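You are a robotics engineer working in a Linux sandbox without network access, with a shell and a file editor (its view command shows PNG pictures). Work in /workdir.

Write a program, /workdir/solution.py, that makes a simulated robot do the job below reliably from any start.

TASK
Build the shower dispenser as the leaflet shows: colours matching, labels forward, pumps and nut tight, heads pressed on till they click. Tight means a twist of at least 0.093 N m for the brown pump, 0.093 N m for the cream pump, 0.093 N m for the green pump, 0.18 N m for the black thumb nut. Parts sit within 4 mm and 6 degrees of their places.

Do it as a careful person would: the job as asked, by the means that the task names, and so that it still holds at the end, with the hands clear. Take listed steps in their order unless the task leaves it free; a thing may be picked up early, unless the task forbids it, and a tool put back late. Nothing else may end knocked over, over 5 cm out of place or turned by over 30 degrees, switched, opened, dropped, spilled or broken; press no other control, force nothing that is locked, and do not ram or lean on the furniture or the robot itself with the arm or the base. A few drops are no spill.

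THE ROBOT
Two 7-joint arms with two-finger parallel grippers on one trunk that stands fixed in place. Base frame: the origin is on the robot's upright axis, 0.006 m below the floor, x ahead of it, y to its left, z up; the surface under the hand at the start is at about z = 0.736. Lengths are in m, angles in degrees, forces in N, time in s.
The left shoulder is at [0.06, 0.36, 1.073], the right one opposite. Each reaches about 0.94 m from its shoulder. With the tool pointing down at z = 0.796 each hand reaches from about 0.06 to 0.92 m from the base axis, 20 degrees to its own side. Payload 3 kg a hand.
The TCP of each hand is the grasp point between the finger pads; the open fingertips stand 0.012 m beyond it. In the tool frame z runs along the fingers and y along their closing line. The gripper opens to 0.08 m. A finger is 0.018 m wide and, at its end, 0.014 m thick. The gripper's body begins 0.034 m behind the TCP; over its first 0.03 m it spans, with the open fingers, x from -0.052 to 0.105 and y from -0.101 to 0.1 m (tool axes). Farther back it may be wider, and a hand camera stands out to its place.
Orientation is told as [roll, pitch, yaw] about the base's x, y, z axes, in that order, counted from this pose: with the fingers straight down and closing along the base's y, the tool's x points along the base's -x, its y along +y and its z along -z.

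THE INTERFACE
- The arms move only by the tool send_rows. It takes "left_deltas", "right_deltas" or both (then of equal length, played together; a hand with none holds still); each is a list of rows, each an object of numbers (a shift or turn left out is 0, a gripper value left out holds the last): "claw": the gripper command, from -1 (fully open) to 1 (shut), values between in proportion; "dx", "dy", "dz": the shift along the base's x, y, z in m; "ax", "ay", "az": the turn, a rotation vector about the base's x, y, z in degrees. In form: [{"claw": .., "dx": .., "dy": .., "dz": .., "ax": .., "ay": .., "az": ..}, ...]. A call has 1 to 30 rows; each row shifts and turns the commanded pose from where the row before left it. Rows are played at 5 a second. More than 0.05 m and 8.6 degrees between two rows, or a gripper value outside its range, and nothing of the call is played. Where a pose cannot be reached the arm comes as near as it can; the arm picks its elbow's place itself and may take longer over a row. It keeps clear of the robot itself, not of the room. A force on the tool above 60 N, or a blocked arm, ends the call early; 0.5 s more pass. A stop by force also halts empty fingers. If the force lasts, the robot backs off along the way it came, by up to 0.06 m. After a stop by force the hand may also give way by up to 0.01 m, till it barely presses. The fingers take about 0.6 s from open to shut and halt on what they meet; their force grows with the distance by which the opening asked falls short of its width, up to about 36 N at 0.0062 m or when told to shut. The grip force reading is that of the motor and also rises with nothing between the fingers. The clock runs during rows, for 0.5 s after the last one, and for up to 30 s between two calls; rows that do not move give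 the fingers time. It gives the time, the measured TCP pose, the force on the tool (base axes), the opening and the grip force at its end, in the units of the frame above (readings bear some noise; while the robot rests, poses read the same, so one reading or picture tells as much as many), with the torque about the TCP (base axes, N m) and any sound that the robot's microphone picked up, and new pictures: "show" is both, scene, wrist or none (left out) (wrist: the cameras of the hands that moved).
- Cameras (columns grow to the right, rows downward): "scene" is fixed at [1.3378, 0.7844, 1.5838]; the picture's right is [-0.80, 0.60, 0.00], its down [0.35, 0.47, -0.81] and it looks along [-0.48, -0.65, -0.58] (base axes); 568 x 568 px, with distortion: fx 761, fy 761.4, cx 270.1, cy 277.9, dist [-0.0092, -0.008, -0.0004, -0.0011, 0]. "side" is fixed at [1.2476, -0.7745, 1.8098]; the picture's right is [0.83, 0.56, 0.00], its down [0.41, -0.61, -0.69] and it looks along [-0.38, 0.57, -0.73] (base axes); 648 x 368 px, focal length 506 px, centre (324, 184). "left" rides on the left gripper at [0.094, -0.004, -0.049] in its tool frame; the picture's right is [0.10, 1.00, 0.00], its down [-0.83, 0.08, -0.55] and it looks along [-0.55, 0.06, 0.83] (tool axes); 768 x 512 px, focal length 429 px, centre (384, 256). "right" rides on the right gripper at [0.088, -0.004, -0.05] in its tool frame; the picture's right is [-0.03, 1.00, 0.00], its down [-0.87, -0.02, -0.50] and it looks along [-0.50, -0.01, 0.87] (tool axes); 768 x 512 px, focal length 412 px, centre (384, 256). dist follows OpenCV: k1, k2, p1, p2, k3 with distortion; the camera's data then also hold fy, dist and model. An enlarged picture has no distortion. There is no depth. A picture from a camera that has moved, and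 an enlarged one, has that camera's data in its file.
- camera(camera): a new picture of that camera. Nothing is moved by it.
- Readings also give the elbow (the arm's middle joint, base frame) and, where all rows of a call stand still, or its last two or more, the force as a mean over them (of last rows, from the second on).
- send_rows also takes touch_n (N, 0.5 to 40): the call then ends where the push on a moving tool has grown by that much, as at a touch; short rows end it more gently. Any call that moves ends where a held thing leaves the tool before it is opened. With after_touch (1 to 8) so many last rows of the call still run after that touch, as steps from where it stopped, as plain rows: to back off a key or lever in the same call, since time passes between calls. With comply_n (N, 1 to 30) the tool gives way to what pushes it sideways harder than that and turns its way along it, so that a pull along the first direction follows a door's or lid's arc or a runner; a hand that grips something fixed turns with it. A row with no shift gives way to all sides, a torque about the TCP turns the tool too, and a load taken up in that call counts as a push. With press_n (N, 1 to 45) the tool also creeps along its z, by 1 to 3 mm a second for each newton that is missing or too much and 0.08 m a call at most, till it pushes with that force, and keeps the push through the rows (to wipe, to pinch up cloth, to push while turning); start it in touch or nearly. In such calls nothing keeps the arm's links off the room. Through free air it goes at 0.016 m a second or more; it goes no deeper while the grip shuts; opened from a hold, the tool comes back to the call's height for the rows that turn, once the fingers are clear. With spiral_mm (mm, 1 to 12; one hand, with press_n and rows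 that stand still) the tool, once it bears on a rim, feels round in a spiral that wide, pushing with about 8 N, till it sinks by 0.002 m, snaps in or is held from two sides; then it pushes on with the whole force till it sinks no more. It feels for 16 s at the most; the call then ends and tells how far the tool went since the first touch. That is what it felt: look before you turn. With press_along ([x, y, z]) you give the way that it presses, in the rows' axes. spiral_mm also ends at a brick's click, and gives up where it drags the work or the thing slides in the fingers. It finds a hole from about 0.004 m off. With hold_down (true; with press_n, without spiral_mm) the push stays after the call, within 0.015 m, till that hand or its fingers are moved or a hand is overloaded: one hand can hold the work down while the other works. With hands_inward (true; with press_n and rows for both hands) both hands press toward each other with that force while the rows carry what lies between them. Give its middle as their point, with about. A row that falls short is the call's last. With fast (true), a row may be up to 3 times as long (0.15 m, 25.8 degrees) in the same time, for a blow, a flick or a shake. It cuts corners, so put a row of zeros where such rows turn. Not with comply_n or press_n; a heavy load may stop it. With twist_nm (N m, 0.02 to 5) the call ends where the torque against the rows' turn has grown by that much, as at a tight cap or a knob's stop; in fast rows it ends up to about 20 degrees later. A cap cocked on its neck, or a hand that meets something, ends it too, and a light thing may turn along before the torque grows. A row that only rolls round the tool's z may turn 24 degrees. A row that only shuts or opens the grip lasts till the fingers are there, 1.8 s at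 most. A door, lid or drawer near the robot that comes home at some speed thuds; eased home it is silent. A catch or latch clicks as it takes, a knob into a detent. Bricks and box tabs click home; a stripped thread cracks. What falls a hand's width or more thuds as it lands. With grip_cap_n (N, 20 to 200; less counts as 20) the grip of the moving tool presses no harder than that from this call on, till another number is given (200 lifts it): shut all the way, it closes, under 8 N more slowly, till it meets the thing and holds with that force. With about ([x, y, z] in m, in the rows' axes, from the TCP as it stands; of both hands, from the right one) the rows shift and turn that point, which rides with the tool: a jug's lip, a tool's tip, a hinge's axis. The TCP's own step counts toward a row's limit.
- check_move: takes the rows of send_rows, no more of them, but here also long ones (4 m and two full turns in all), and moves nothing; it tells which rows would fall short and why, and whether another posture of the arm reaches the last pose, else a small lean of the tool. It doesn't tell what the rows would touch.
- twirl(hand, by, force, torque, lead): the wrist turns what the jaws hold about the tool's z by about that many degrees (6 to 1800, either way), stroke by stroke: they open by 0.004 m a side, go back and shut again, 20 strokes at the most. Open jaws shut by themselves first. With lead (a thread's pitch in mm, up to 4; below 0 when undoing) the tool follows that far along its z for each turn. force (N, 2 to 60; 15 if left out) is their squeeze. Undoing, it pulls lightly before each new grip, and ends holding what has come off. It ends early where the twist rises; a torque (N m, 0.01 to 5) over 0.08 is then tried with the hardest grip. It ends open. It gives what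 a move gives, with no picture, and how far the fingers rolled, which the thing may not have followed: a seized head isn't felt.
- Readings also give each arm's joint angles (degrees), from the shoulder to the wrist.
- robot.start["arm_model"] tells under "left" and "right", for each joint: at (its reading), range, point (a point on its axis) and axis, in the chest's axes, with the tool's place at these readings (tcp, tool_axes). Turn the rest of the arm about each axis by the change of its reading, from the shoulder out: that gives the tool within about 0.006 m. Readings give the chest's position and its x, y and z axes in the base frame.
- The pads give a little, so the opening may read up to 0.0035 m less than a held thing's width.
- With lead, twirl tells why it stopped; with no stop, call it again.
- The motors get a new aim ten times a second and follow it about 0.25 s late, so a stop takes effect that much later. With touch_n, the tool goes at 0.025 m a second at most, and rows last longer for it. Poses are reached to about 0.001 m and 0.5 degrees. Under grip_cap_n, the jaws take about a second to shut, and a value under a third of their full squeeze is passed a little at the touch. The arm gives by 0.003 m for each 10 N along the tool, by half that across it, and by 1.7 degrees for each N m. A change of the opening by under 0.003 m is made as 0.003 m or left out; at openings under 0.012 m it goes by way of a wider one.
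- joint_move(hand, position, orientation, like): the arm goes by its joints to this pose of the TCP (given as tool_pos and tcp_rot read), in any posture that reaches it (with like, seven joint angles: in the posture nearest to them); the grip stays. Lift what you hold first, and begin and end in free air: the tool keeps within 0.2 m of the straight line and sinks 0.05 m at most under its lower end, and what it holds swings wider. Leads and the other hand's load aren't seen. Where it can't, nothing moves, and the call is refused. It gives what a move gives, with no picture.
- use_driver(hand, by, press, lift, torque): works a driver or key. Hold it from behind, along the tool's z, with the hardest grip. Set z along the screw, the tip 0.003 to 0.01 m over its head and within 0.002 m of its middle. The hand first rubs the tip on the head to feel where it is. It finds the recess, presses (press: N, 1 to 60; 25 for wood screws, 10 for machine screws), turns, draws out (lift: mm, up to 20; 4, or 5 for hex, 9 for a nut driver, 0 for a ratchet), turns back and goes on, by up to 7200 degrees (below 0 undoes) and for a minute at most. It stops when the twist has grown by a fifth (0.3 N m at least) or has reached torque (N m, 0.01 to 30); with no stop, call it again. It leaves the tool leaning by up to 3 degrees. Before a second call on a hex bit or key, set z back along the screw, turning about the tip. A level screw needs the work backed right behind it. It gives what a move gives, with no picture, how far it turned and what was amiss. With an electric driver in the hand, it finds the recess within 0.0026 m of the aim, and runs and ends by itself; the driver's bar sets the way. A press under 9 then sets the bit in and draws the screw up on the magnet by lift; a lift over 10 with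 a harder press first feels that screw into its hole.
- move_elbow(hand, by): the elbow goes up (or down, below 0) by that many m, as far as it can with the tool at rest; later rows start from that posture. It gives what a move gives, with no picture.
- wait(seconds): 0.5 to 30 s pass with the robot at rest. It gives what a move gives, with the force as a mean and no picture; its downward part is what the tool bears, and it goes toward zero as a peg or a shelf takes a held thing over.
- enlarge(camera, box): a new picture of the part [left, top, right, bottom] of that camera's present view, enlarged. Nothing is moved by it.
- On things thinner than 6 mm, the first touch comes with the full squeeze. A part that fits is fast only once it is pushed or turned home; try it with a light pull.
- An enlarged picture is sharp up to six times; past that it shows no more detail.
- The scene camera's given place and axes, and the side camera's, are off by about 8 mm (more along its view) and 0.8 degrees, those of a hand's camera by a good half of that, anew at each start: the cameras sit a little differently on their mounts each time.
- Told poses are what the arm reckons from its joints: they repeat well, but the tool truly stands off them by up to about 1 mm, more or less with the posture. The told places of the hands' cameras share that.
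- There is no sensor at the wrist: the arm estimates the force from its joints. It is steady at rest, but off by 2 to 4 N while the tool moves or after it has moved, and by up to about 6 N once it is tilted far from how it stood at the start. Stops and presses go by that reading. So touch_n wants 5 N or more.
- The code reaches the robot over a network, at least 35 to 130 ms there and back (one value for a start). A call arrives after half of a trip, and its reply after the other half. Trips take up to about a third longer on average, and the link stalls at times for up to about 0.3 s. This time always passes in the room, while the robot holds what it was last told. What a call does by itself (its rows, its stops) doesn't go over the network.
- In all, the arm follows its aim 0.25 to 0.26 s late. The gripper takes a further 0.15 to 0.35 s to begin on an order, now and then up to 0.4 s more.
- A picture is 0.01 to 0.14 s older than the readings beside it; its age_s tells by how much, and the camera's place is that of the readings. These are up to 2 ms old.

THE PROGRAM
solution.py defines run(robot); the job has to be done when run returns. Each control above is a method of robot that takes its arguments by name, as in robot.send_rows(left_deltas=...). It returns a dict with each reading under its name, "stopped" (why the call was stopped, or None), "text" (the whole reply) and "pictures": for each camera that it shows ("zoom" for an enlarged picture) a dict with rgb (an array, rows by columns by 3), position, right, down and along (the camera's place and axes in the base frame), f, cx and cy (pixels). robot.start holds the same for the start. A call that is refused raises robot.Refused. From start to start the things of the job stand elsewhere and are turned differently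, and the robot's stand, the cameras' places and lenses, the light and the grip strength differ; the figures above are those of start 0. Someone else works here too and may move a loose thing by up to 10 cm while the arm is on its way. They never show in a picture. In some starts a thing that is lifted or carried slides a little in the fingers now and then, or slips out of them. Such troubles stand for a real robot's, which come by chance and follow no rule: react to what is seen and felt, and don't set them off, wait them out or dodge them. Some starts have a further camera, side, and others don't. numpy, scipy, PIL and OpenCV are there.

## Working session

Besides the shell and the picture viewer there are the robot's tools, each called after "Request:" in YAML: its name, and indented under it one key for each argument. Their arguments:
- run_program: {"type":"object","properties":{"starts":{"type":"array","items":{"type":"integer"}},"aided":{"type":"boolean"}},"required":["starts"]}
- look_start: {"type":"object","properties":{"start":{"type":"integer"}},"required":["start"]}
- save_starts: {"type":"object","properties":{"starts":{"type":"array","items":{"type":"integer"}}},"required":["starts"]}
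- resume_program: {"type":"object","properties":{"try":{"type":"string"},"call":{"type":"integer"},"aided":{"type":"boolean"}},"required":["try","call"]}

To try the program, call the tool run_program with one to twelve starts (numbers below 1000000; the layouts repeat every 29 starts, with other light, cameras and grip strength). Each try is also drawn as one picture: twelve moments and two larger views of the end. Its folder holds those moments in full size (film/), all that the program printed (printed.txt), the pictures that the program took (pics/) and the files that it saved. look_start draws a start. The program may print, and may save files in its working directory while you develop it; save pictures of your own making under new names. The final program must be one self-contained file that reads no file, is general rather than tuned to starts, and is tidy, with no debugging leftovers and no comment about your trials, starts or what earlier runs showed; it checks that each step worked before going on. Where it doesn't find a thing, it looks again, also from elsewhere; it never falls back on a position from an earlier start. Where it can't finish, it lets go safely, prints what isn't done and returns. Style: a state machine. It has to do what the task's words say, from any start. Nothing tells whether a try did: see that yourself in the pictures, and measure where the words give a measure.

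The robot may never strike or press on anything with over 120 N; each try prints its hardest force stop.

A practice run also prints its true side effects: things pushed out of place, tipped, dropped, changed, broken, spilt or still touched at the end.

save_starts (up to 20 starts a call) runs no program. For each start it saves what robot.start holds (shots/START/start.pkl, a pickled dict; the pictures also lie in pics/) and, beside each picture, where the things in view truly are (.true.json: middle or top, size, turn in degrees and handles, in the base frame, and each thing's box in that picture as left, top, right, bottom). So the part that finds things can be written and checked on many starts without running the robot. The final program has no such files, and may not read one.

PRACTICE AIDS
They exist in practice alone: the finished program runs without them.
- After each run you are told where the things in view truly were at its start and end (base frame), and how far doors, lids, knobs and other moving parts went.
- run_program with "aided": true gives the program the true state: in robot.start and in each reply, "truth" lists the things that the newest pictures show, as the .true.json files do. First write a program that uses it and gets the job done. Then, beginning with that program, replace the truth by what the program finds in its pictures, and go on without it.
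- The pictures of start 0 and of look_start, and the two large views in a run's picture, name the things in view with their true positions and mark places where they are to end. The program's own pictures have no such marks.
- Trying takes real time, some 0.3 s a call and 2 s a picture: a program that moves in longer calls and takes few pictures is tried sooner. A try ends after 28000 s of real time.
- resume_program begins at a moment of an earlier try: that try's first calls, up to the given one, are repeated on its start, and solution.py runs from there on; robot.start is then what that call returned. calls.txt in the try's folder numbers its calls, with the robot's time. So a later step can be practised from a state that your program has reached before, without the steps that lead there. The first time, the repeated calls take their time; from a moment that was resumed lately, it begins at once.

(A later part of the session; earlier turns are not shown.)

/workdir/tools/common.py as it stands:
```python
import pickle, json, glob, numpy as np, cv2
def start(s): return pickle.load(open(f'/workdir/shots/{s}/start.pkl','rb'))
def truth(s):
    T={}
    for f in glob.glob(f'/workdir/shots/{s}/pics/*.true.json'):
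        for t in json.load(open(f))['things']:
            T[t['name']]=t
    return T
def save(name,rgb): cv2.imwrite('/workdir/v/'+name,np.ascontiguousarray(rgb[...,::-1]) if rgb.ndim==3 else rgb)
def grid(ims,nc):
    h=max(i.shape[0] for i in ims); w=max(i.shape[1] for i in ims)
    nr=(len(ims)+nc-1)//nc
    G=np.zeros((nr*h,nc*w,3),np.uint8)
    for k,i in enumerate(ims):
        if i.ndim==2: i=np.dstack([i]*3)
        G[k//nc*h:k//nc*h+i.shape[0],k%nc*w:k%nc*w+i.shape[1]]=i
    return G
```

```bash
cd /workdir; cat src/b_models.py; cat dev/dj.py; cat tools/lg.py
```

```text
from a_geometry import *
# ---------------------------------------------------------------- the kit

# Proportions of the kit in millimetres. Its true size, like every place, is measured anew at each start.
# The fixture (board, holder and rack) has its origin on the board under the holder's middle,
# x along the row of pockets towards the rack, and y to the back.
BOARD_X, BOARD_Y, BOARD_DEPTH = (-347.5, 347.5), (-170.8, 110.5), 8.8
POCKETS = np.array([(x, -11.4, 7.0) for x in (-62, 0, 62)])
POCKET_RIM, TAG_Y = 41.8, -39.5
POST = np.array([0, 35.6, 104.2])
STUD_TOP = 119.7
RACK_HOLES = np.array([(238.6 + x, 49.6, 69.1) for x in (-60, 0, 60)])
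BOTTLE_HALF, SHOULDER, MOUTH = 22.5, 80.1, 91.7
LABEL_ROWS = (51.3, 57.4, 62.0)  # the name, and the blank rows under and over it
COLLAR_RADIUS, COLLAR, BOSS_TOP, STEM_TOP, TUBE_END = 14.86, 16.9, 25.1, 42.9, -65.8
HEAD_RADIUS, HEAD = 12.05, 18.6
NUT_RADIUS, NUT = 11.6, 15.0
PLATE_HALF, PLATE_BACK, PLATE, LIP_Y, LIP = 89.3, 60.0, 2.0, -22.2, 15.3
SEAT_HEIGHTS = {"bottle": 0.0, "pump": 80.8, "head": 113.9}
LEAFLET_HALF, LEAFLET_SIDE = 195.5, ((-87, 2), (47, 250), (50, 248.5), (92, 0), (-84, 0))
PUMP_PERCH = 7.0  # how far above its seat a pump rests before it is screwed home


def rod(a, b, radius):
    a, b = np.array(a, float), np.array(b, float)
    return apply(frame(b - a, X, a), lathe([(radius, 0), (radius, norm(b - a))], sides=12))


def board_shape(scale):
    return Shape([box(BOARD_X, BOARD_Y, (-BOARD_DEPTH, 0))], scale=scale, spacing=8)


def bench_pieces():
    """The solids and marks of the board with its rack."""
    rack_x, rack_y, rack_z = RACK_HOLES[1]
    across = (rack_y - 21.5, rack_y + 21.5)
    solids = [box(BOARD_X, BOARD_Y, (-BOARD_DEPTH, 0)),
              box((rack_x - 88, rack_x + 88), across, (rack_z - 7, rack_z)),
              box((rack_x - 88, rack_x - 81), across, (0, rack_z - 7)),
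              box((rack_x + 81, rack_x + 88), across, (0, rack_z - 7))]
    return solids, [(ring(7.55, z, x, y, 16), Z) for x, y, z in RACK_HOLES]


def holder_pieces():
    row = POCKETS[1, 1]
    solids = [np.vstack([oblong(103, 51.2, z, 10.6) for z in (0, 6)]),
              box((-91.9, 91.9), (row - 26.6, row + 26.6), (6, POCKET_RIM)),
              lathe([(6.45, 6), (6.45, POST[2])], *POST[:2], sides=24),
              lathe([(2.6, POST[2]), (2.6, STUD_TOP - 0.8), (1.8, STUD_TOP)], *POST[:2], sides=12)]
    return solids, [(oblong(23.45, 23.45, POCKET_RIM, 0, x, y), Z) for x, y, _ in POCKETS]


def fixture_shape(scale):
    return Shape(*(a + b for a, b in zip(bench_pieces(), holder_pieces())), scale, spacing=4)


def stud_shape(scale):
    return Shape(holder_pieces()[0][-1:], [(ring(1.8, STUD_TOP, *POST[:2], 12), Z)], scale, spacing=0.7)


def bottle_shape(scale):
    profile = [(2.3, 0), (0.7, 0.7), (0, 2.3), (0, SHOULDER - 3.6), (1.05, SHOULDER - 1.05), (3.6, SHOULDER)]
    body = np.vstack([oblong(BOTTLE_HALF - inset, BOTTLE_HALF - inset, z, 6.8 - inset) for inset, z in profile])
    return Shape([body, lathe([(10.8, SHOULDER), (10.8, MOUTH)])], [(ring(8.27, MOUTH), Z)], scale, grain=3)


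def pump_shape(scale):
    return Shape([lathe([(COLLAR_RADIUS, 0), (COLLAR_RADIUS, COLLAR - 1.2), (COLLAR_RADIUS - 1.2, COLLAR)]),
                  lathe([(6.55, COLLAR), (6.55, BOSS_TOP - 0.6), (5.95, BOSS_TOP)], sides=20),
                  lathe([(3.15, BOSS_TOP), (3.15, STEM_TOP - 0.5), (2.65, STEM_TOP)], sides=12),
                  lathe([(5.65, 0), (5.65, -14.7), (2.2, -24.2)], sides=20),
                  lathe([(1.9, -24.2), (1.9, TUBE_END)], sides=12)], [(ring(11.6, 0), -Z)], scale)


def head_shape(scale):
    cap = lathe([(HEAD_RADIUS - inset, HEAD - drop) for inset, drop in
                 [(0, HEAD), (0, 2.65), (0.35, 1.3), (1.3, 0.35), (2.65, 0)]])
    nozzle = [rod((0, -11, 14), (0, -33.1, 13.85), 3.15), rod((0, -32.3, 14.15), (0, -36.6, 10.2), 3.15)]
    return Shape([cap] + nozzle, [(ring(3.3, 0, sides=12), -Z)], scale)


def nut_shape(scale):
    bore = [(ring(2.8, NUT, sides=12), Z), (ring(2.8, 0, sides=12), -Z)]
    return Shape([lathe([(NUT_RADIUS, 4.3), (NUT_RADIUS, NUT)]), lathe([(7.5, 0), (7.5, 4.3)])], bore, scale)


def plate_shape(scale):
    length = (-PLATE_HALF, PLATE_HALF)
    marks = []
    for z, normal in ((PLATE, Z), (0, -Z)):
        marks += [(ring(8.55, z, x, sides=20), normal) for x in POCKETS[:, 0]]
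        marks.append((ring(3.63, z, 0, POST[1] - POCKETS[1, 1], 12), normal))
    return Shape([box(length, (LIP_Y + 1, PLATE_BACK), (0, PLATE)), box(length, (LIP_Y - 1, LIP_Y + 1), (0, LIP))],
                 marks, scale, spacing=3, grain=3)


def leaflet_shape(scale):
    corners = [(side * LEAFLET_HALF, y, z) for side in (-1, 1) for y, z in LEAFLET_SIDE]
    return Shape([corners], scale=scale, spacing=8, grain=5)


def basket_shape(half_x, half_y, height):
    return Shape([np.vstack([oblong(half_x, half_y, z, 15) for z in (0, height)])], spacing=8, grain=5)


PART_SHAPES = {"plate": plate_shape, "bottle": bottle_shape, "pump": pump_shape, "nut": nut_shape,
               "head": head_shape}


def gripper_shape(width):
    """The fingers, for what they hide in their own camera's pictures."""
    solids = []
    for side in (-1, 1):
        pad = box((-9, 9), (0, 14.5), (-6, 12))
        link = np.vstack([box((-9, 9), (7, 14.5), [-6]), box((-10.5, 10.5), (10, 24.5), (-23, -34))])
        solids += [(corners + [0, width / MM / 2, 0]) * [1, side, 1] for corners in (pad, link)]
    return Shape(solids)


def fingertip_shape(width):
    """The lines on the fingertips by which a hand's camera is calibrated."""
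    lines = [((9.65, -4), (9.65, 7)), ((14.6, -4), (14.6, 7)), ((3, 9.9), (13, 9.9))]
    return Shape([], [([(8.75, side * (width / MM / 2 + y), z) for y, z in ends], X)
                      for ends in lines for side in (-1, 1)], spacing=1)
"""dev only: appended after the built program; logs states, true errors, overlays and light snapshots"""
import sys; sys.path[:0]=['/workdir/dev']
from harness import Logged,overlay
import pickle,time,traceback,os
TN={'bottle':'dispenser bottle','pump':'pump','head':'pump head'}
def tname(p): return {'plate':'lock plate','nut':'black thumb nut'}.get(p.kind) or f'{p.colour} {TN[p.kind]}'
def terr(job,p):
    t=job.robot.truth.get(tname(p))
    if p.pose is None: return 'LOST'+(str(t['centre']) if t else '')
    s='tilt %.1f'%tilt(p.pose)
    if t: s+='/%s err %s yaw %.1f'%(t.get('tilt'),((p.middle-t['centre'])/MM).round(1),wrap(heading(p.pose[:3,0])-t['yaw']))
    m=job.scene.misfit(p)
    return s+(' misfit %.1f %.1f %.1f'%m if m[0]<15 else '')
def snap(job):
    S=job.scene
    if S.fixture is None: return None
    return dict(n=job.robot.n,unit=S.unit,fix=S.fixture.pose,holder=S.holder.pose,table=S.table,order=S.order,mishaps=list(S.mishaps),furn=[(b.shape.solids,b.pose) for b in S.furniture[2:]],
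      parts={k:{a:v for a,v in p.__dict__.items() if a!='shape'} for k,p in S.parts.items()},part=job.part and (job.part.kind,job.part.colour),
      hands=[dict(pose=h.pose,aim=h.aim,posture=h.posture,width=h.width,hold=h.hold,illusion=h.illusion,grip=h.grip and h.grip.__dict__,mount=dict(h.mount.__dict__),load=h.load and (h.load.kind,h.load.colour)) for h in job.hands])
STATES=[n for n,f in Job.__dict__.items() if callable(f) and n not in('run','__init__')]
def wrapstate(name):
    f=getattr(Job,name)
    def g(self,*a):
        if a: return f(self,*a)
        self.robot.state=name; t0=time.process_time(); self.snaps.append((name,snap(self)))
        print(f"[{len(self.snaps)-1}] {name.upper()} {self.part.name if self.part else ''} t={self.robot.clock:.0f}")
        if sum(n=='recover' for n,_ in self.snaps)>int(open('/workdir/LIMIT').read()): raise KeyboardInterrupt
        if self.robot.clock>2800: raise KeyboardInterrupt
        if os.path.exists('/workdir/SURVEY') and name=='choose': pickle.dump((self.start0,self.snaps,self.shots),open('snaps.pkl','wb')); raise KeyboardInterrupt
        try: return f(self)
        except (Trouble,self.robot.Refused): raise
        except Exception: print('Trouble: BUG',traceback.format_exc()); raise
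        finally:
            p,m,S=self.part,self.move,self.scene; o=[]
            if name=='survey' and S.fixture: o=[f'\n      {q.name} {terr(self,q)} {q.faced}' for q in S.parts.values()]+[[q.name for q in self.to_shift],S.unit,len(S.furniture)]
            if name in('plan','contrive') and m: o=[m.purpose,m.hand.name,'lean %.0f w %.1f cost %.1f'%(m.grip.leans,m.grip.widths/MM,m.cost),(m.grip.poses[:3,3]/S.unit).round(0),'SWIVEL'*bool(m.entry is not None and apart(m.entry,m.grip.poses,MM,3)>1)] if m.grip else [m.purpose,m.hand.name,(m.way_out[-1]/MM).round()]
            if name in('inspect','approach','gauge','aim','search'): o=[terr(self,p),p.faced]
            if name in('insert','press','screw','push') and p.pose is not None: o=['misfit %.1f %.1f %.1f'%S.misfit(p),p.fastened]
            if name=='judge': o=['DONE' if p.done else '']
            t=self.robot.truth.get('dispenser holder')
            if name in('aim','inspect') and t: o+=['holder err',((S.holder.middle-t['centre'])/MM).round(1),round(wrap(heading(S.holder.pose[:3,0])-t['yaw']),1)]
            if name=='aim' and m.purpose=='seat': o+=['mate',((m.goal-S.seat(p))[:2,3]/MM).round(1)]
            if name in('gauge','aim') and m.hand.load: o+=['hold',(difference(inverse(m.grip.poses),m.hand.hold)*([1e3]*3+[57.3]*3)).round(1)]
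            if o or time.process_time()-t0>3: print('    =',*o,'cpu %.0f'%(time.process_time()-t0))
            pickle.dump((self.start0,self.snaps,self.shots),open('snaps.pkl','wb'))
    g.__name__=name; setattr(Job,name,g)
for n in STATES: wrapstate(n)
_pic=Hand.picture
def picture(self):
    v=_pic(self); job=self.robot.job; flush(job); job.last=(v,f'{self.robot.n:04d}_{self.robot.state}')
    job.shots.append(dict(n=self.robot.n,k=len(job.snaps)-1,hand=self.name,told=v.told,f=v.f,tool=v.tool,width=v.width,truth=dict(self.robot.truth)))
    return v
def flush(job): pass
Hand.picture=picture
def run(robot):
    real=sys.stdout; sys.stdout=open('log.txt','w',buffering=1); t0=time.time()
    r=Logged(robot); job=r.job=Job(r); job.snaps,job.shots=[],[]
    job.start0={k:v for k,v in robot.start.items() if k!='pictures'}; job.start0['pictures']={n:{**p,'rgb':p['rgb'][:1,:1]} for n,p in robot.start['pictures'].items()}
    try: job.run(job.survey)
    except KeyboardInterrupt: print('STOPPED')
    except Exception: traceback.print_exc(file=sys.stdout)
    print('END t=%.0f real %.0f'%(r.clock,time.time()-t0)); sys.stdout=real
    L=open('log.txt').read().splitlines(); print(*[l[:110] for l in L if l.startswith('Trouble')][:6],*L[-2:],sep='\n')
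# compact view of a run's log: lg.py RUN [from [to]] ; -v shows calls
import sys,glob,re
a=[x for x in sys.argv[1:] if x[0]!='-']; L=open(sorted(glob.glob(f'/workdir/runs/*{a[0]}'))[-1]+'/log.txt').read().splitlines()
lo,hi=(int(a[1]) if len(a)>1 else 1),(int(a[2]) if len(a)>2 else 9999); k=0; cur=''; out=[]; q='-q' in sys.argv
for l in L:
    m=re.match(r'\[(\d+)\] (\w+) (.*) t=(\d+)',l)
    if m: k=int(m[1]); cur=f'{k} {m[2][:5]} {m[3][:1]}{m[3].split()[-1][:2] if m[3] else ""}'; st=m[2]; pecks=0; continue
    if not lo<=k<=hi: continue
    if l.startswith('   #'):
        pecks+='touch_n: 6' in l
        if '-v' in sys.argv or re.search('heard|left the tool|60 N|blocked',l) and not(st=='PRESS' and 'click' in l and q): out.append(f'{k} '+re.sub(r'send_ | Tz \S+|\| $','',l.strip())[:170])
    elif l.startswith('    ='):
        t=re.sub(r' cpu [0-9]$|True |holder err.*?\] \S+' if '-h' not in sys.argv else ' cpu [0-9]$','',l[5:]).strip(); t=re.sub(r'\s+',' ',t)
        if st=='INSERT': t+=f' pecks {pecks}'
        if t and not(q and st not in('PLAN','INSERT','SCREW','PUSH','SEARCH') and 'LOST' not in t): out.append(cur+' '+t)
    else: out.append(f'{k} '+l[:170])
print('\n'.join(out))
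```

```bash
cd /workdir; python tools/lg.py 037_start24 93 108 -v; cat dev/rp.py
```

```text
93 #322 l  {w: 41.4} z 0.8798 F [1.6, 0.3, 0.6] w 40.9 g 0.0  |
93 APPRO bpu tilt 0.8/0 err [ 0.1 -0. -0.3] yaw -47.5 cpu 0
94 #324 l [-0.3, -0.2, -50.0] {touch_n: 7} z 0.8303 F [1.0, 0.2, 0.7] w 40.9 g 0.0  |
94 #325 l  {w: 0.0} z 0.8303 F [0.9, 0.2, 0.7] w 28.4 g 60.5  |
94 #326 l [0.0, -0.1, 10.0] {touch_n: 15} z 0.8400 F [1.0, 0.3, -1.0] w 28.4 g 60.0  |
94 #327 l [0.3, -0.4, 75.0] {touch_n: 15} z 0.9146 F [0.7, 0.2, -0.7] w 28.4 g 60.1  |
95 GAUGE bpu tilt 0.5/0 err [-0.1 0.1 0.5] yaw -45.7 hold [-0.3 0.2 -0.1 -0.7 -0.4 -0.7]
97 AIM bpu tilt 0.2/1 err [ 0.6 -0.3 -0.2] yaw -44.5 misfit 1.5 92.6 0.2 mate [-0.5 0.4] hold [-0.3 0.1 -0.1 -0.6 -0.4 -1.8]
98 #342 l [-0.8, 2.0, -0.0]  z 0.9405 F [1.5, -0.4, -0.5] w 28.4 g 59.7  |
98 #343 l [0.0, 0.0, -89.0] {touch_n: 6} z 0.8549 F [0.9, -0.2, 1.8] w 28.4 g 59.6 STOP row 30: touch |
98 INSER bpu misfit 0.5 6.6 0.1 False pecks 1
99 #344 l  {w: 37.4} z 0.8551 F [1.1, 0.4, 2.0] w 37.3 g 0.1  |
99 #345 l [-0.0, -0.0, 50.0] {touch_n: 15} z 0.9049 F [1.1, 0.0, -1.4] w 37.3 g 0.0  |
100 #347 l  {w: 41.4} z 0.9059 F [1.2, 0.9, -0.4] w 41.3 g 0.0  |
100 #349 l [0.2, -0.6, -50.0] {touch_n: 7} z 0.8895 F [1.1, -0.2, 1.1] w 41.3 g 0.1 STOP row 5: touch |
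100 SCREW bpu misfit 0.5 6.6 0.1 False
100 Trouble: the fingers met something on their way to the brown pump
101 #350 l [-0.1, 0.2, 16.4] {touch_n: 20} z 0.9061 F [1.3, -0.6, -0.1] w 41.3 g 0.1  |
103 INSPE bpu LOST[0.738, -0.014, 0.936]
105 #363 l joint   z 0.9214 F [0.4, -0.2, 0.7] w 41.3 g 0.1  | heard: thud
105 SEARC bpu LOST[0.791, 0.112, 0.769] cpu 43
105 Trouble: the brown pump was not found
108 SEARC bpu tilt 86.5/92 err [-1. 0.5 -1. ] yaw -6.0 cpu 7
"""offline replay of a dev run's snapshots and pictures"""
import sys,pickle,glob,time; sys.path[:0]=['/workdir/src','/workdir/tools']
import numpy; numpy.set_printoptions(suppress=True,legacy='1.25',linewidth=200)
from g_job import *
from common import grid
TN={'bottle':'dispenser bottle','pump':'pump','head':'pump head'}
def tname(p): return {'plate':'lock plate','nut':'black thumb nut'}.get(p.kind) or f'{p.colour} {TN[p.kind]}'
class Run:
    def __init__(s,name):
        s.dir=sorted(glob.glob(f'/workdir/runs/*{name}'))[-1]; s.start,s.snaps,s.shots=pickle.load(open(s.dir+'/snaps.pkl','rb')); s.Refused=KeyError
        s.files=sorted((f for f in glob.glob(s.dir+'/pics/*.png') if not f.split('/')[-1].startswith('000_')),key=lambda f:int(f.split('/')[-1].split('_')[0])); s.j=None
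    def job(s,k):
        d=s.snaps[k][1]
        if s.j is None:
            s.j=j=Job(s); S=j.scene; S.furnish(Body(None,d['fix']),d['unit']/MM)
            S.leaflet,S.basket,*_=[Body(Shape([c/MM for c in so],spacing=8,grain=5),p) for so,p in d['furn']]+[None]
        j=s.j; S=j.scene; S.fixture.pose,S.holder.pose,S.table,S.order,S.mishaps=d['fix'],d['holder'],d['table'],d['order'],list(d['mishaps'])
        for key,p in S.parts.items(): p.__dict__.update(d['parts'][key])
        for h,e in zip(j.hands,d['hands']):
            h.mount.__dict__.update(e['mount']); h.illusion=e.get('illusion'); h.pose,h.aim,h.posture,h.width,h.hold=(e[a] for a in('pose','aim','posture','width','hold')); h.grip=e['grip'] and Grips(**e['grip']); h.load=e['load'] and S.parts[e['load']]
        j.part=d['part'] and S.parts[d['part']]
        return j
    def views(s,k):
        j=s.job(max(k,1)); out=[]
        for f,sh in zip(s.files,s.shots):
            if sh['k']==k:
                T=sh['told']; h=j.hands[HANDS.index(sh['hand'])]
                v=View(dict(rgb=cv2.imread(f)[...,::-1],f=sh['f'],cx=384,cy=256,right=T[:3,0],down=T[:3,1],along=T[:3,2],position=T[:3,3]),h.mount,sh['tool'],sh['width']); v.truth=sh['truth']; v.hand=h
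                out.append(j.scene.balance(v))
        return out
def draw(view,bodies,others=None,k=1,col=(255,0,255),img=None):
    img=cv2.resize(view.rgb,None,fx=k,fy=k,interpolation=cv2.INTER_CUBIC) if img is None else img
    for b in bodies:
        if b.pose is None: continue
        t=Trace(b,view,[o for o in (bodies if others is None else others) if o.pose is not None],3000)
        for p in (view.project(apply(b.pose,b.shape.points[t.index]))[0]+0.5)*k-0.5: cv2.circle(img,tuple(np.round(p*8).astype(int).tolist()),6,col,-1,cv2.LINE_AA,3)
    return img
def crop(img,view,point,half,k=1):
    c=np.clip(view.project(point)[0],half,view.size-half).astype(int)*k; return img[c[1]-half*k:c[1]+half*k,c[0]-half*k:c[0]+half*k]
def show(imgs,n=2,W=1150):
    g=grid([np.ascontiguousarray(i[...,::-1]) for i in imgs],n); k=min(1,W/g.shape[1]); cv2.imwrite('/workdir/v/a.png',cv2.resize(g,None,fx=k,fy=k,interpolation=cv2.INTER_AREA))
def err(p,v): t=v.truth[tname(p)]; return ((p.middle-t['centre'])/MM).round(1),round(wrap(heading(p.pose[:3,0])-t['yaw']),1),tilt(p.pose).round(1),t.get('tilt')
def D(a,b): return (difference(a,b)*([1e3]*3+[57.3]*3)).round(1)
if __name__=='__main__':
    R=Run(sys.argv[1]); out=[]
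    for k in map(int,sys.argv[2:]):
        vs=R.views(k); j=R.job(min(k+1,len(R.snaps)-1))
        for v in vs:
            if v.hand.load: v.hand.load.pose=v.tool@v.hand.hold
            out.append(draw(v,j.scene.bodies()))
    show(out)
```

```bash
cd /workdir; python tools/lg.py 037_start20 -q | head -120
```

```text
4 PLAN ghe spot left lean 20 w 24.0 cost 3.4 [ 1. -2. 21.]
17 PLAN gbo seat right lean 0 w 21.5 cost 0.7 [ 0. 0. 96.]
21 #88 r joint   z 0.9677 F [-0.3, -1.9, -0.4] w 0.0 g 44.1 STOP stopped: the held thing left the tool | heard: thud
21 Trouble: the green bottle slipped out of the fingers
24 SEARC gbo tilt 96.8/97 err [-0.2 -0.2 -0.3] yaw -179.9 False
28 PLAN gbo spot right lean 110 w 44.8 cost 2.3 [-0. -4. 41.]
41 PLAN cbo seat right lean 0 w 21.5 cost 0.7 [ 0. 0. 96.]
47 INSER cbo misfit 0.4 0.6 0.3 False pecks 1
54 PLAN bbo spot right lean 100 w 44.8 cost 2.6 [-4. 0. 24.]
55 Trouble: the brown bottle is not where it was
63 PLAN gbo spot right lean 70 w 44.8 cost 2.0 [-0. -4. 61.]
69 Trouble: the green bottle met something on its way down
72 PLAN gbo spot right lean 70 w 46.8 cost 1.3 [ 0. -2. 61.]
75 Trouble: the green bottle met something on its way down
78 PLAN gbo spot right lean 61 w 46.8 cost 0.8 [-1. 10. 71.]
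81 Trouble: the green bottle met something on its way down
84 PLAN gbo spot right lean 60 w 46.8 cost 0.9 [-1. 10. 71.]
87 Trouble: the green bottle met something on its way down
90 PLAN gbo spot right lean 61 w 46.8 cost 1.0 [-1. 10. 71.]
93 Trouble: the green bottle met something on its way down
96 PLAN gbo spot right lean 61 w 46.8 cost 1.0 [-1. 10. 71.]
99 Trouble: the green bottle met something on its way down
102 PLAN gbo spot right lean 60 w 46.8 cost 0.9 [-1. 11. 71.]
105 Trouble: the green bottle met something on its way down
113 PLAN gbo seat right lean 0 w 21.5 cost 0.7 [ 0. 0. 96.]
119 INSER gbo misfit 0.8 0.7 0.1 False pecks 1
126 PLAN bbo rake right [-123. -103. 0.]
132 PLAN bbo spot right lean 60 w 44.8 cost 2.6 [-3. 0. 62.]
143 PLAN bbo seat right lean 0 w 21.5 cost 0.8 [ 0. 0. 96.]
149 INSER bbo misfit 0.4 1.2 0.2 False pecks 1
156 PLAN bpu rack left lean 80 w 29.6 cost 2.0 [0. 5. 9.]
162 INSER bpu misfit 365.2 -16.6 0.1 False pecks 1
167 PLAN bpu seat right lean 0 w 29.6 cost 0.9 [ 0. 0. 18.]
173 INSER bpu misfit 0.8 6.1 0.2 False pecks 1
175 SCREW bpu misfit 1.8 0.4 0.0 cpu 0
181 PLAN gpu seat right lean 40 w 29.6 cost 3.3 [ 0. 3. 17.]
187 INSER gpu misfit 3.0 5.5 0.1 False pecks 2
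189 SCREW gpu misfit 3.1 0.2 0.0 cpu 0
195 PLAN cpu rack left lean 100 w 29.6 cost 3.4 [-1. 5. 8.]
201 INSER cpu misfit 305.1 -15.8 0.3 False pecks 1
206 PLAN cpu seat right lean 0 w 29.6 cost 1.0 [ 0. 0. 18.]
212 INSER cpu misfit 0.3 6.0 0.0 False pecks 1
214 SCREW cpu misfit 1.4 0.4 0.0 cpu 0
220 PLAN spl seat right lean 0 w 2.0 cost 1.3 [-31. -22. 18.]
226 INSER spl misfit 0.1 -0.8 0.2 False pecks 1
233 PLAN bnu spot left lean 10 w 23.1 cost 4.5 [-1. 1. 19.]
237 #718 l joint   z 0.8153 F [-1.1, 0.0, 0.7] w 0.0 g 44.3 STOP stopped: the held thing left the tool |
237 Trouble: the black nut slipped out of the fingers
238 STOPPED
238 END t=1575 real 2185
```

```bash
cd /workdir; python tools/lg.py 037_start20 54 112 -v | cut -c1-175 | grep -v "joint  " | head -120
```

```text
54 PLAN bbo spot right lean 100 w 44.8 cost 2.6 [-4. 0. 24.]
55 #162 r  {w: 56.8} z 0.8014 F [0.0, -0.4, 1.3] w 56.6 g 0.0  |
55 APPRO bbo tilt 90.1/90 err [62. 20.1 0.6] yaw 82.7 cpu 0
55 Trouble: the brown bottle is not where it was
58 INSPE bbo tilt 89.8/90 err [-0. 0.1 0.3] yaw 100.4 False
60 INSPE gbo tilt 90.5/90 err [ 0.2 0.3 -0.5] yaw 0.0
63 PLAN gbo spot right lean 70 w 44.8 cost 2.0 [-0. -4. 61.]
64 #174 r  {w: 56.8} z 0.8073 F [0.0, -0.4, 0.0] w 56.6 g 0.1  |
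64 APPRO gbo tilt 90.5/90 err [-0.3 0.8 -0.5] yaw -0.3 cpu 0
65 #176 r [-0.4, 18.0, -46.8] {touch_n: 7} z 0.7593 F [-2.1, -0.1, 0.6] w 56.6 g 0.2  |
65 #177 r  {w: 0.0} z 0.7595 F [-2.4, 0.3, 0.1] w 44.8 g 58.2  |
65 #178 r [0.0, 0.0, 10.0] {touch_n: 15} z 0.7692 F [0.1, -0.1, -2.5] w 44.8 g 58.5  |
65 #179 r [0.0, 0.0, 50.0] {touch_n: 15} z 0.8191 F [0.0, -1.3, -1.4] w 44.8 g 57.8  |
66 GAUGE gbo tilt 90.2/90 err [ 0. -0.3 0.7] yaw -0.3 hold [-0.3 -0.2 -0.8 0.3 0.4 0. ]
68 AIM gbo tilt 0.2/10 err [ 0.3 -7.1 22.2] yaw -0.1 hold [-0.3 -0.2 -0.8 0.3 0.4 0. ]
69 #197 r [0.1, 0.2, -0.0]  z 0.8359 F [-2.4, 0.4, 3.3] w 44.8 g 57.3  |
69 #198 r [0.0, 0.0, -41.0] {touch_n: 6} z 0.8206 F [-2.0, 1.4, 3.6] w 44.8 g 56.6 STOP row 6: touch |
69 Trouble: the green bottle met something on its way down
70 #199 r [-0.1, -0.2, 15.2] {touch_n: 20} z 0.8353 F [-2.0, -0.5, 0.5] w 44.8 g 56.6  |
71 GAUGE gbo tilt 0.2/10 err [-0. -6.7 21.8] yaw -0.0 hold [-0.3 -0.2 -0.8 0.3 0.4 0. ]
72 PLAN gbo spot right lean 70 w 46.8 cost 1.3 [ 0. -2. 61.]
74 AIM gbo tilt 0.2/10 err [-3.6 5.8 21.6] yaw 0.2 hold [-0. -0. 0. 0. 0. 0.]
75 #221 r [0.6, -0.6, -0.0]  z 0.8356 F [-3.9, 1.4, -1.3] w 44.8 g 57.2  |
75 #222 r [0.0, 0.0, -41.0] {touch_n: 6} z 0.8204 F [-1.8, 1.4, 1.3] w 44.8 g 56.3 STOP row 6: touch |
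75 Trouble: the green bottle met something on its way down
76 #223 r [-0.6, 0.6, 15.4] {touch_n: 20} z 0.8364 F [-0.8, 1.5, -1.1] w 44.8 g 56.8  |
77 GAUGE gbo tilt 9.1/10 err [ 0.5 -0.6 11.4] yaw 0.4 hold [-9.6 0.4 2.6 0.2 9. 0.1]
78 PLAN gbo spot right lean 61 w 46.8 cost 0.8 [-1. 10. 71.]
80 AIM gbo tilt 0.7/1 err [ 0.8 -0.3 10.9] yaw 0.6 hold [-0.9 1.1 -0.3 -0.1 0.1 -0.9]
81 #228 r [-0.7, 0.7, 0.7]  z 0.8454 F [0.4, 2.7, 0.2] w 44.8 g 56.9  |
81 #229 r [0.0, 0.0, -41.0] {touch_n: 6} z 0.8167 F [-1.6, -0.3, 1.0] w 44.8 g 56.9 STOP row 10: touch |
81 Trouble: the green bottle met something on its way down
82 #230 r [0.7, -0.7, 28.3] {touch_n: 20} z 0.8456 F [-1.5, 1.1, -2.5] w 44.8 g 57.0  |
83 GAUGE gbo tilt 0.9/1 err [ 0.7 0.5 11.1] yaw 0.2 hold [-0.8 1.7 0.1 -0.4 0.3 -0.9]
84 PLAN gbo spot right lean 60 w 46.8 cost 0.9 [-1. 10. 71.]
86 AIM gbo tilt 0.3/0 err [ 0.9 -0.3 10.9] yaw -0.3 hold [ 0.2 0.3 -0.4 -0.3 -0.3 -0.2]
87 #241 r [0.2, -0.4, -0.3]  z 0.8450 F [0.1, 0.7, -0.3] w 44.8 g 57.7  |
87 #242 r [0.0, 0.0, -41.0] {touch_n: 6} z 0.8167 F [-0.5, 0.3, 0.3] w 44.8 g 57.8 STOP row 10: touch |
87 Trouble: the green bottle met something on its way down
88 #243 r [-0.2, 0.4, 29.1] {touch_n: 20} z 0.8453 F [-0.9, 0.9, -0.7] w 44.8 g 57.1  |
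89 GAUGE gbo tilt 0.8/0 err [ 0.4 -0.5 11. ] yaw -0.1 hold [-0.1 0.5 -0.6 -0.6 -0.5 -0.3]
90 PLAN gbo spot right lean 61 w 46.8 cost 1.0 [-1. 10. 71.]
92 AIM gbo tilt 0.2/1 err [ 1.5 -1.1 10.8] yaw -0.3 hold [ 0.3 0.4 -0.2 -0.3 -0. -0.2]
93 #248 r [-0.3, 0.0, -0.3]  z 0.8455 F [-1.0, 0.2, -2.2] w 44.8 g 57.3  |
93 #249 r [0.0, 0.0, -41.0] {touch_n: 6} z 0.8168 F [0.0, 2.0, 0.1] w 44.8 g 57.5 STOP row 10: touch |
93 Trouble: the green bottle met something on its way down
94 #250 r [0.3, -0.0, 28.9] {touch_n: 20} z 0.8455 F [0.0, 2.2, -2.0] w 44.8 g 57.7  |
95 GAUGE gbo tilt 0.2/1 err [ 1.3 -1.1 11.4] yaw -0.3 hold [ 0.1 0.6 -0.3 -0.5 -0.1 -0.2]
96 PLAN gbo spot right lean 61 w 46.8 cost 1.0 [-1. 10. 71.]
98 AIM gbo tilt 0.2/1 err [-0.3 1.1 11.1] yaw 0.0 hold [-0.5 -0.6 0.4 0.2 0.2 -0.1]
99 #270 r [0.1, 1.1, 0.6]  z 0.8460 F [-1.8, 1.0, 1.3] w 44.8 g 57.4  |
99 #271 r [0.0, 0.0, -41.0] {touch_n: 6} z 0.8170 F [-1.2, -0.9, 5.0] w 44.8 g 57.8 STOP row 10: touch |
99 Trouble: the green bottle met something on its way down
100 #272 r [-0.1, -1.1, 28.4] {touch_n: 20} z 0.8454 F [-2.5, -0.3, 0.2] w 44.8 g 57.1  |
101 GAUGE gbo tilt 0.5/1 err [ 0. 1.5 10.9] yaw 0.2 hold [-0.3 -1. 0.2 0.6 0.4 0.2]
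102 PLAN gbo spot right lean 60 w 46.8 cost 0.9 [-1. 11. 71.]
104 AIM gbo tilt 0.2/1 err [-1. 0.8 11.1] yaw -0.1 hold [ 0.4 -0.1 0.4 0. -0.1 0.1]
105 #280 r [-0.2, 0.3, -0.1]  z 0.8454 F [-1.2, -1.1, 1.7] w 44.8 g 57.3  |
105 #281 r [0.0, 0.0, -41.0] {touch_n: 6} z 0.8166 F [-2.1, 1.2, 4.2] w 44.8 g 57.7 STOP row 10: touch |
105 Trouble: the green bottle met something on its way down
106 #282 r [0.2, -0.3, 29.1] {touch_n: 20} z 0.8459 F [-1.4, 0.2, 1.8] w 44.8 g 57.2  |
107 #283 r [0.0, 0.0, -40.2] {touch_n: 6} z 0.8165 F [-1.7, 0.9, 3.0] w 44.8 g 56.8 STOP row 10: touch |
107 #284 r  {w: 54.8} z 0.8165 F [-1.9, 0.6, 3.4] w 54.8 g 0.1  |
108 #285 r [0.0, 0.0, 29.2] {touch_n: 20} z 0.8461 F [-1.5, 0.3, 0.7] w 54.8 g 0.0  |
110 INSPE gbo tilt 0.0/0 err [ 0.1 -0.6 0.3] yaw -0.1
```

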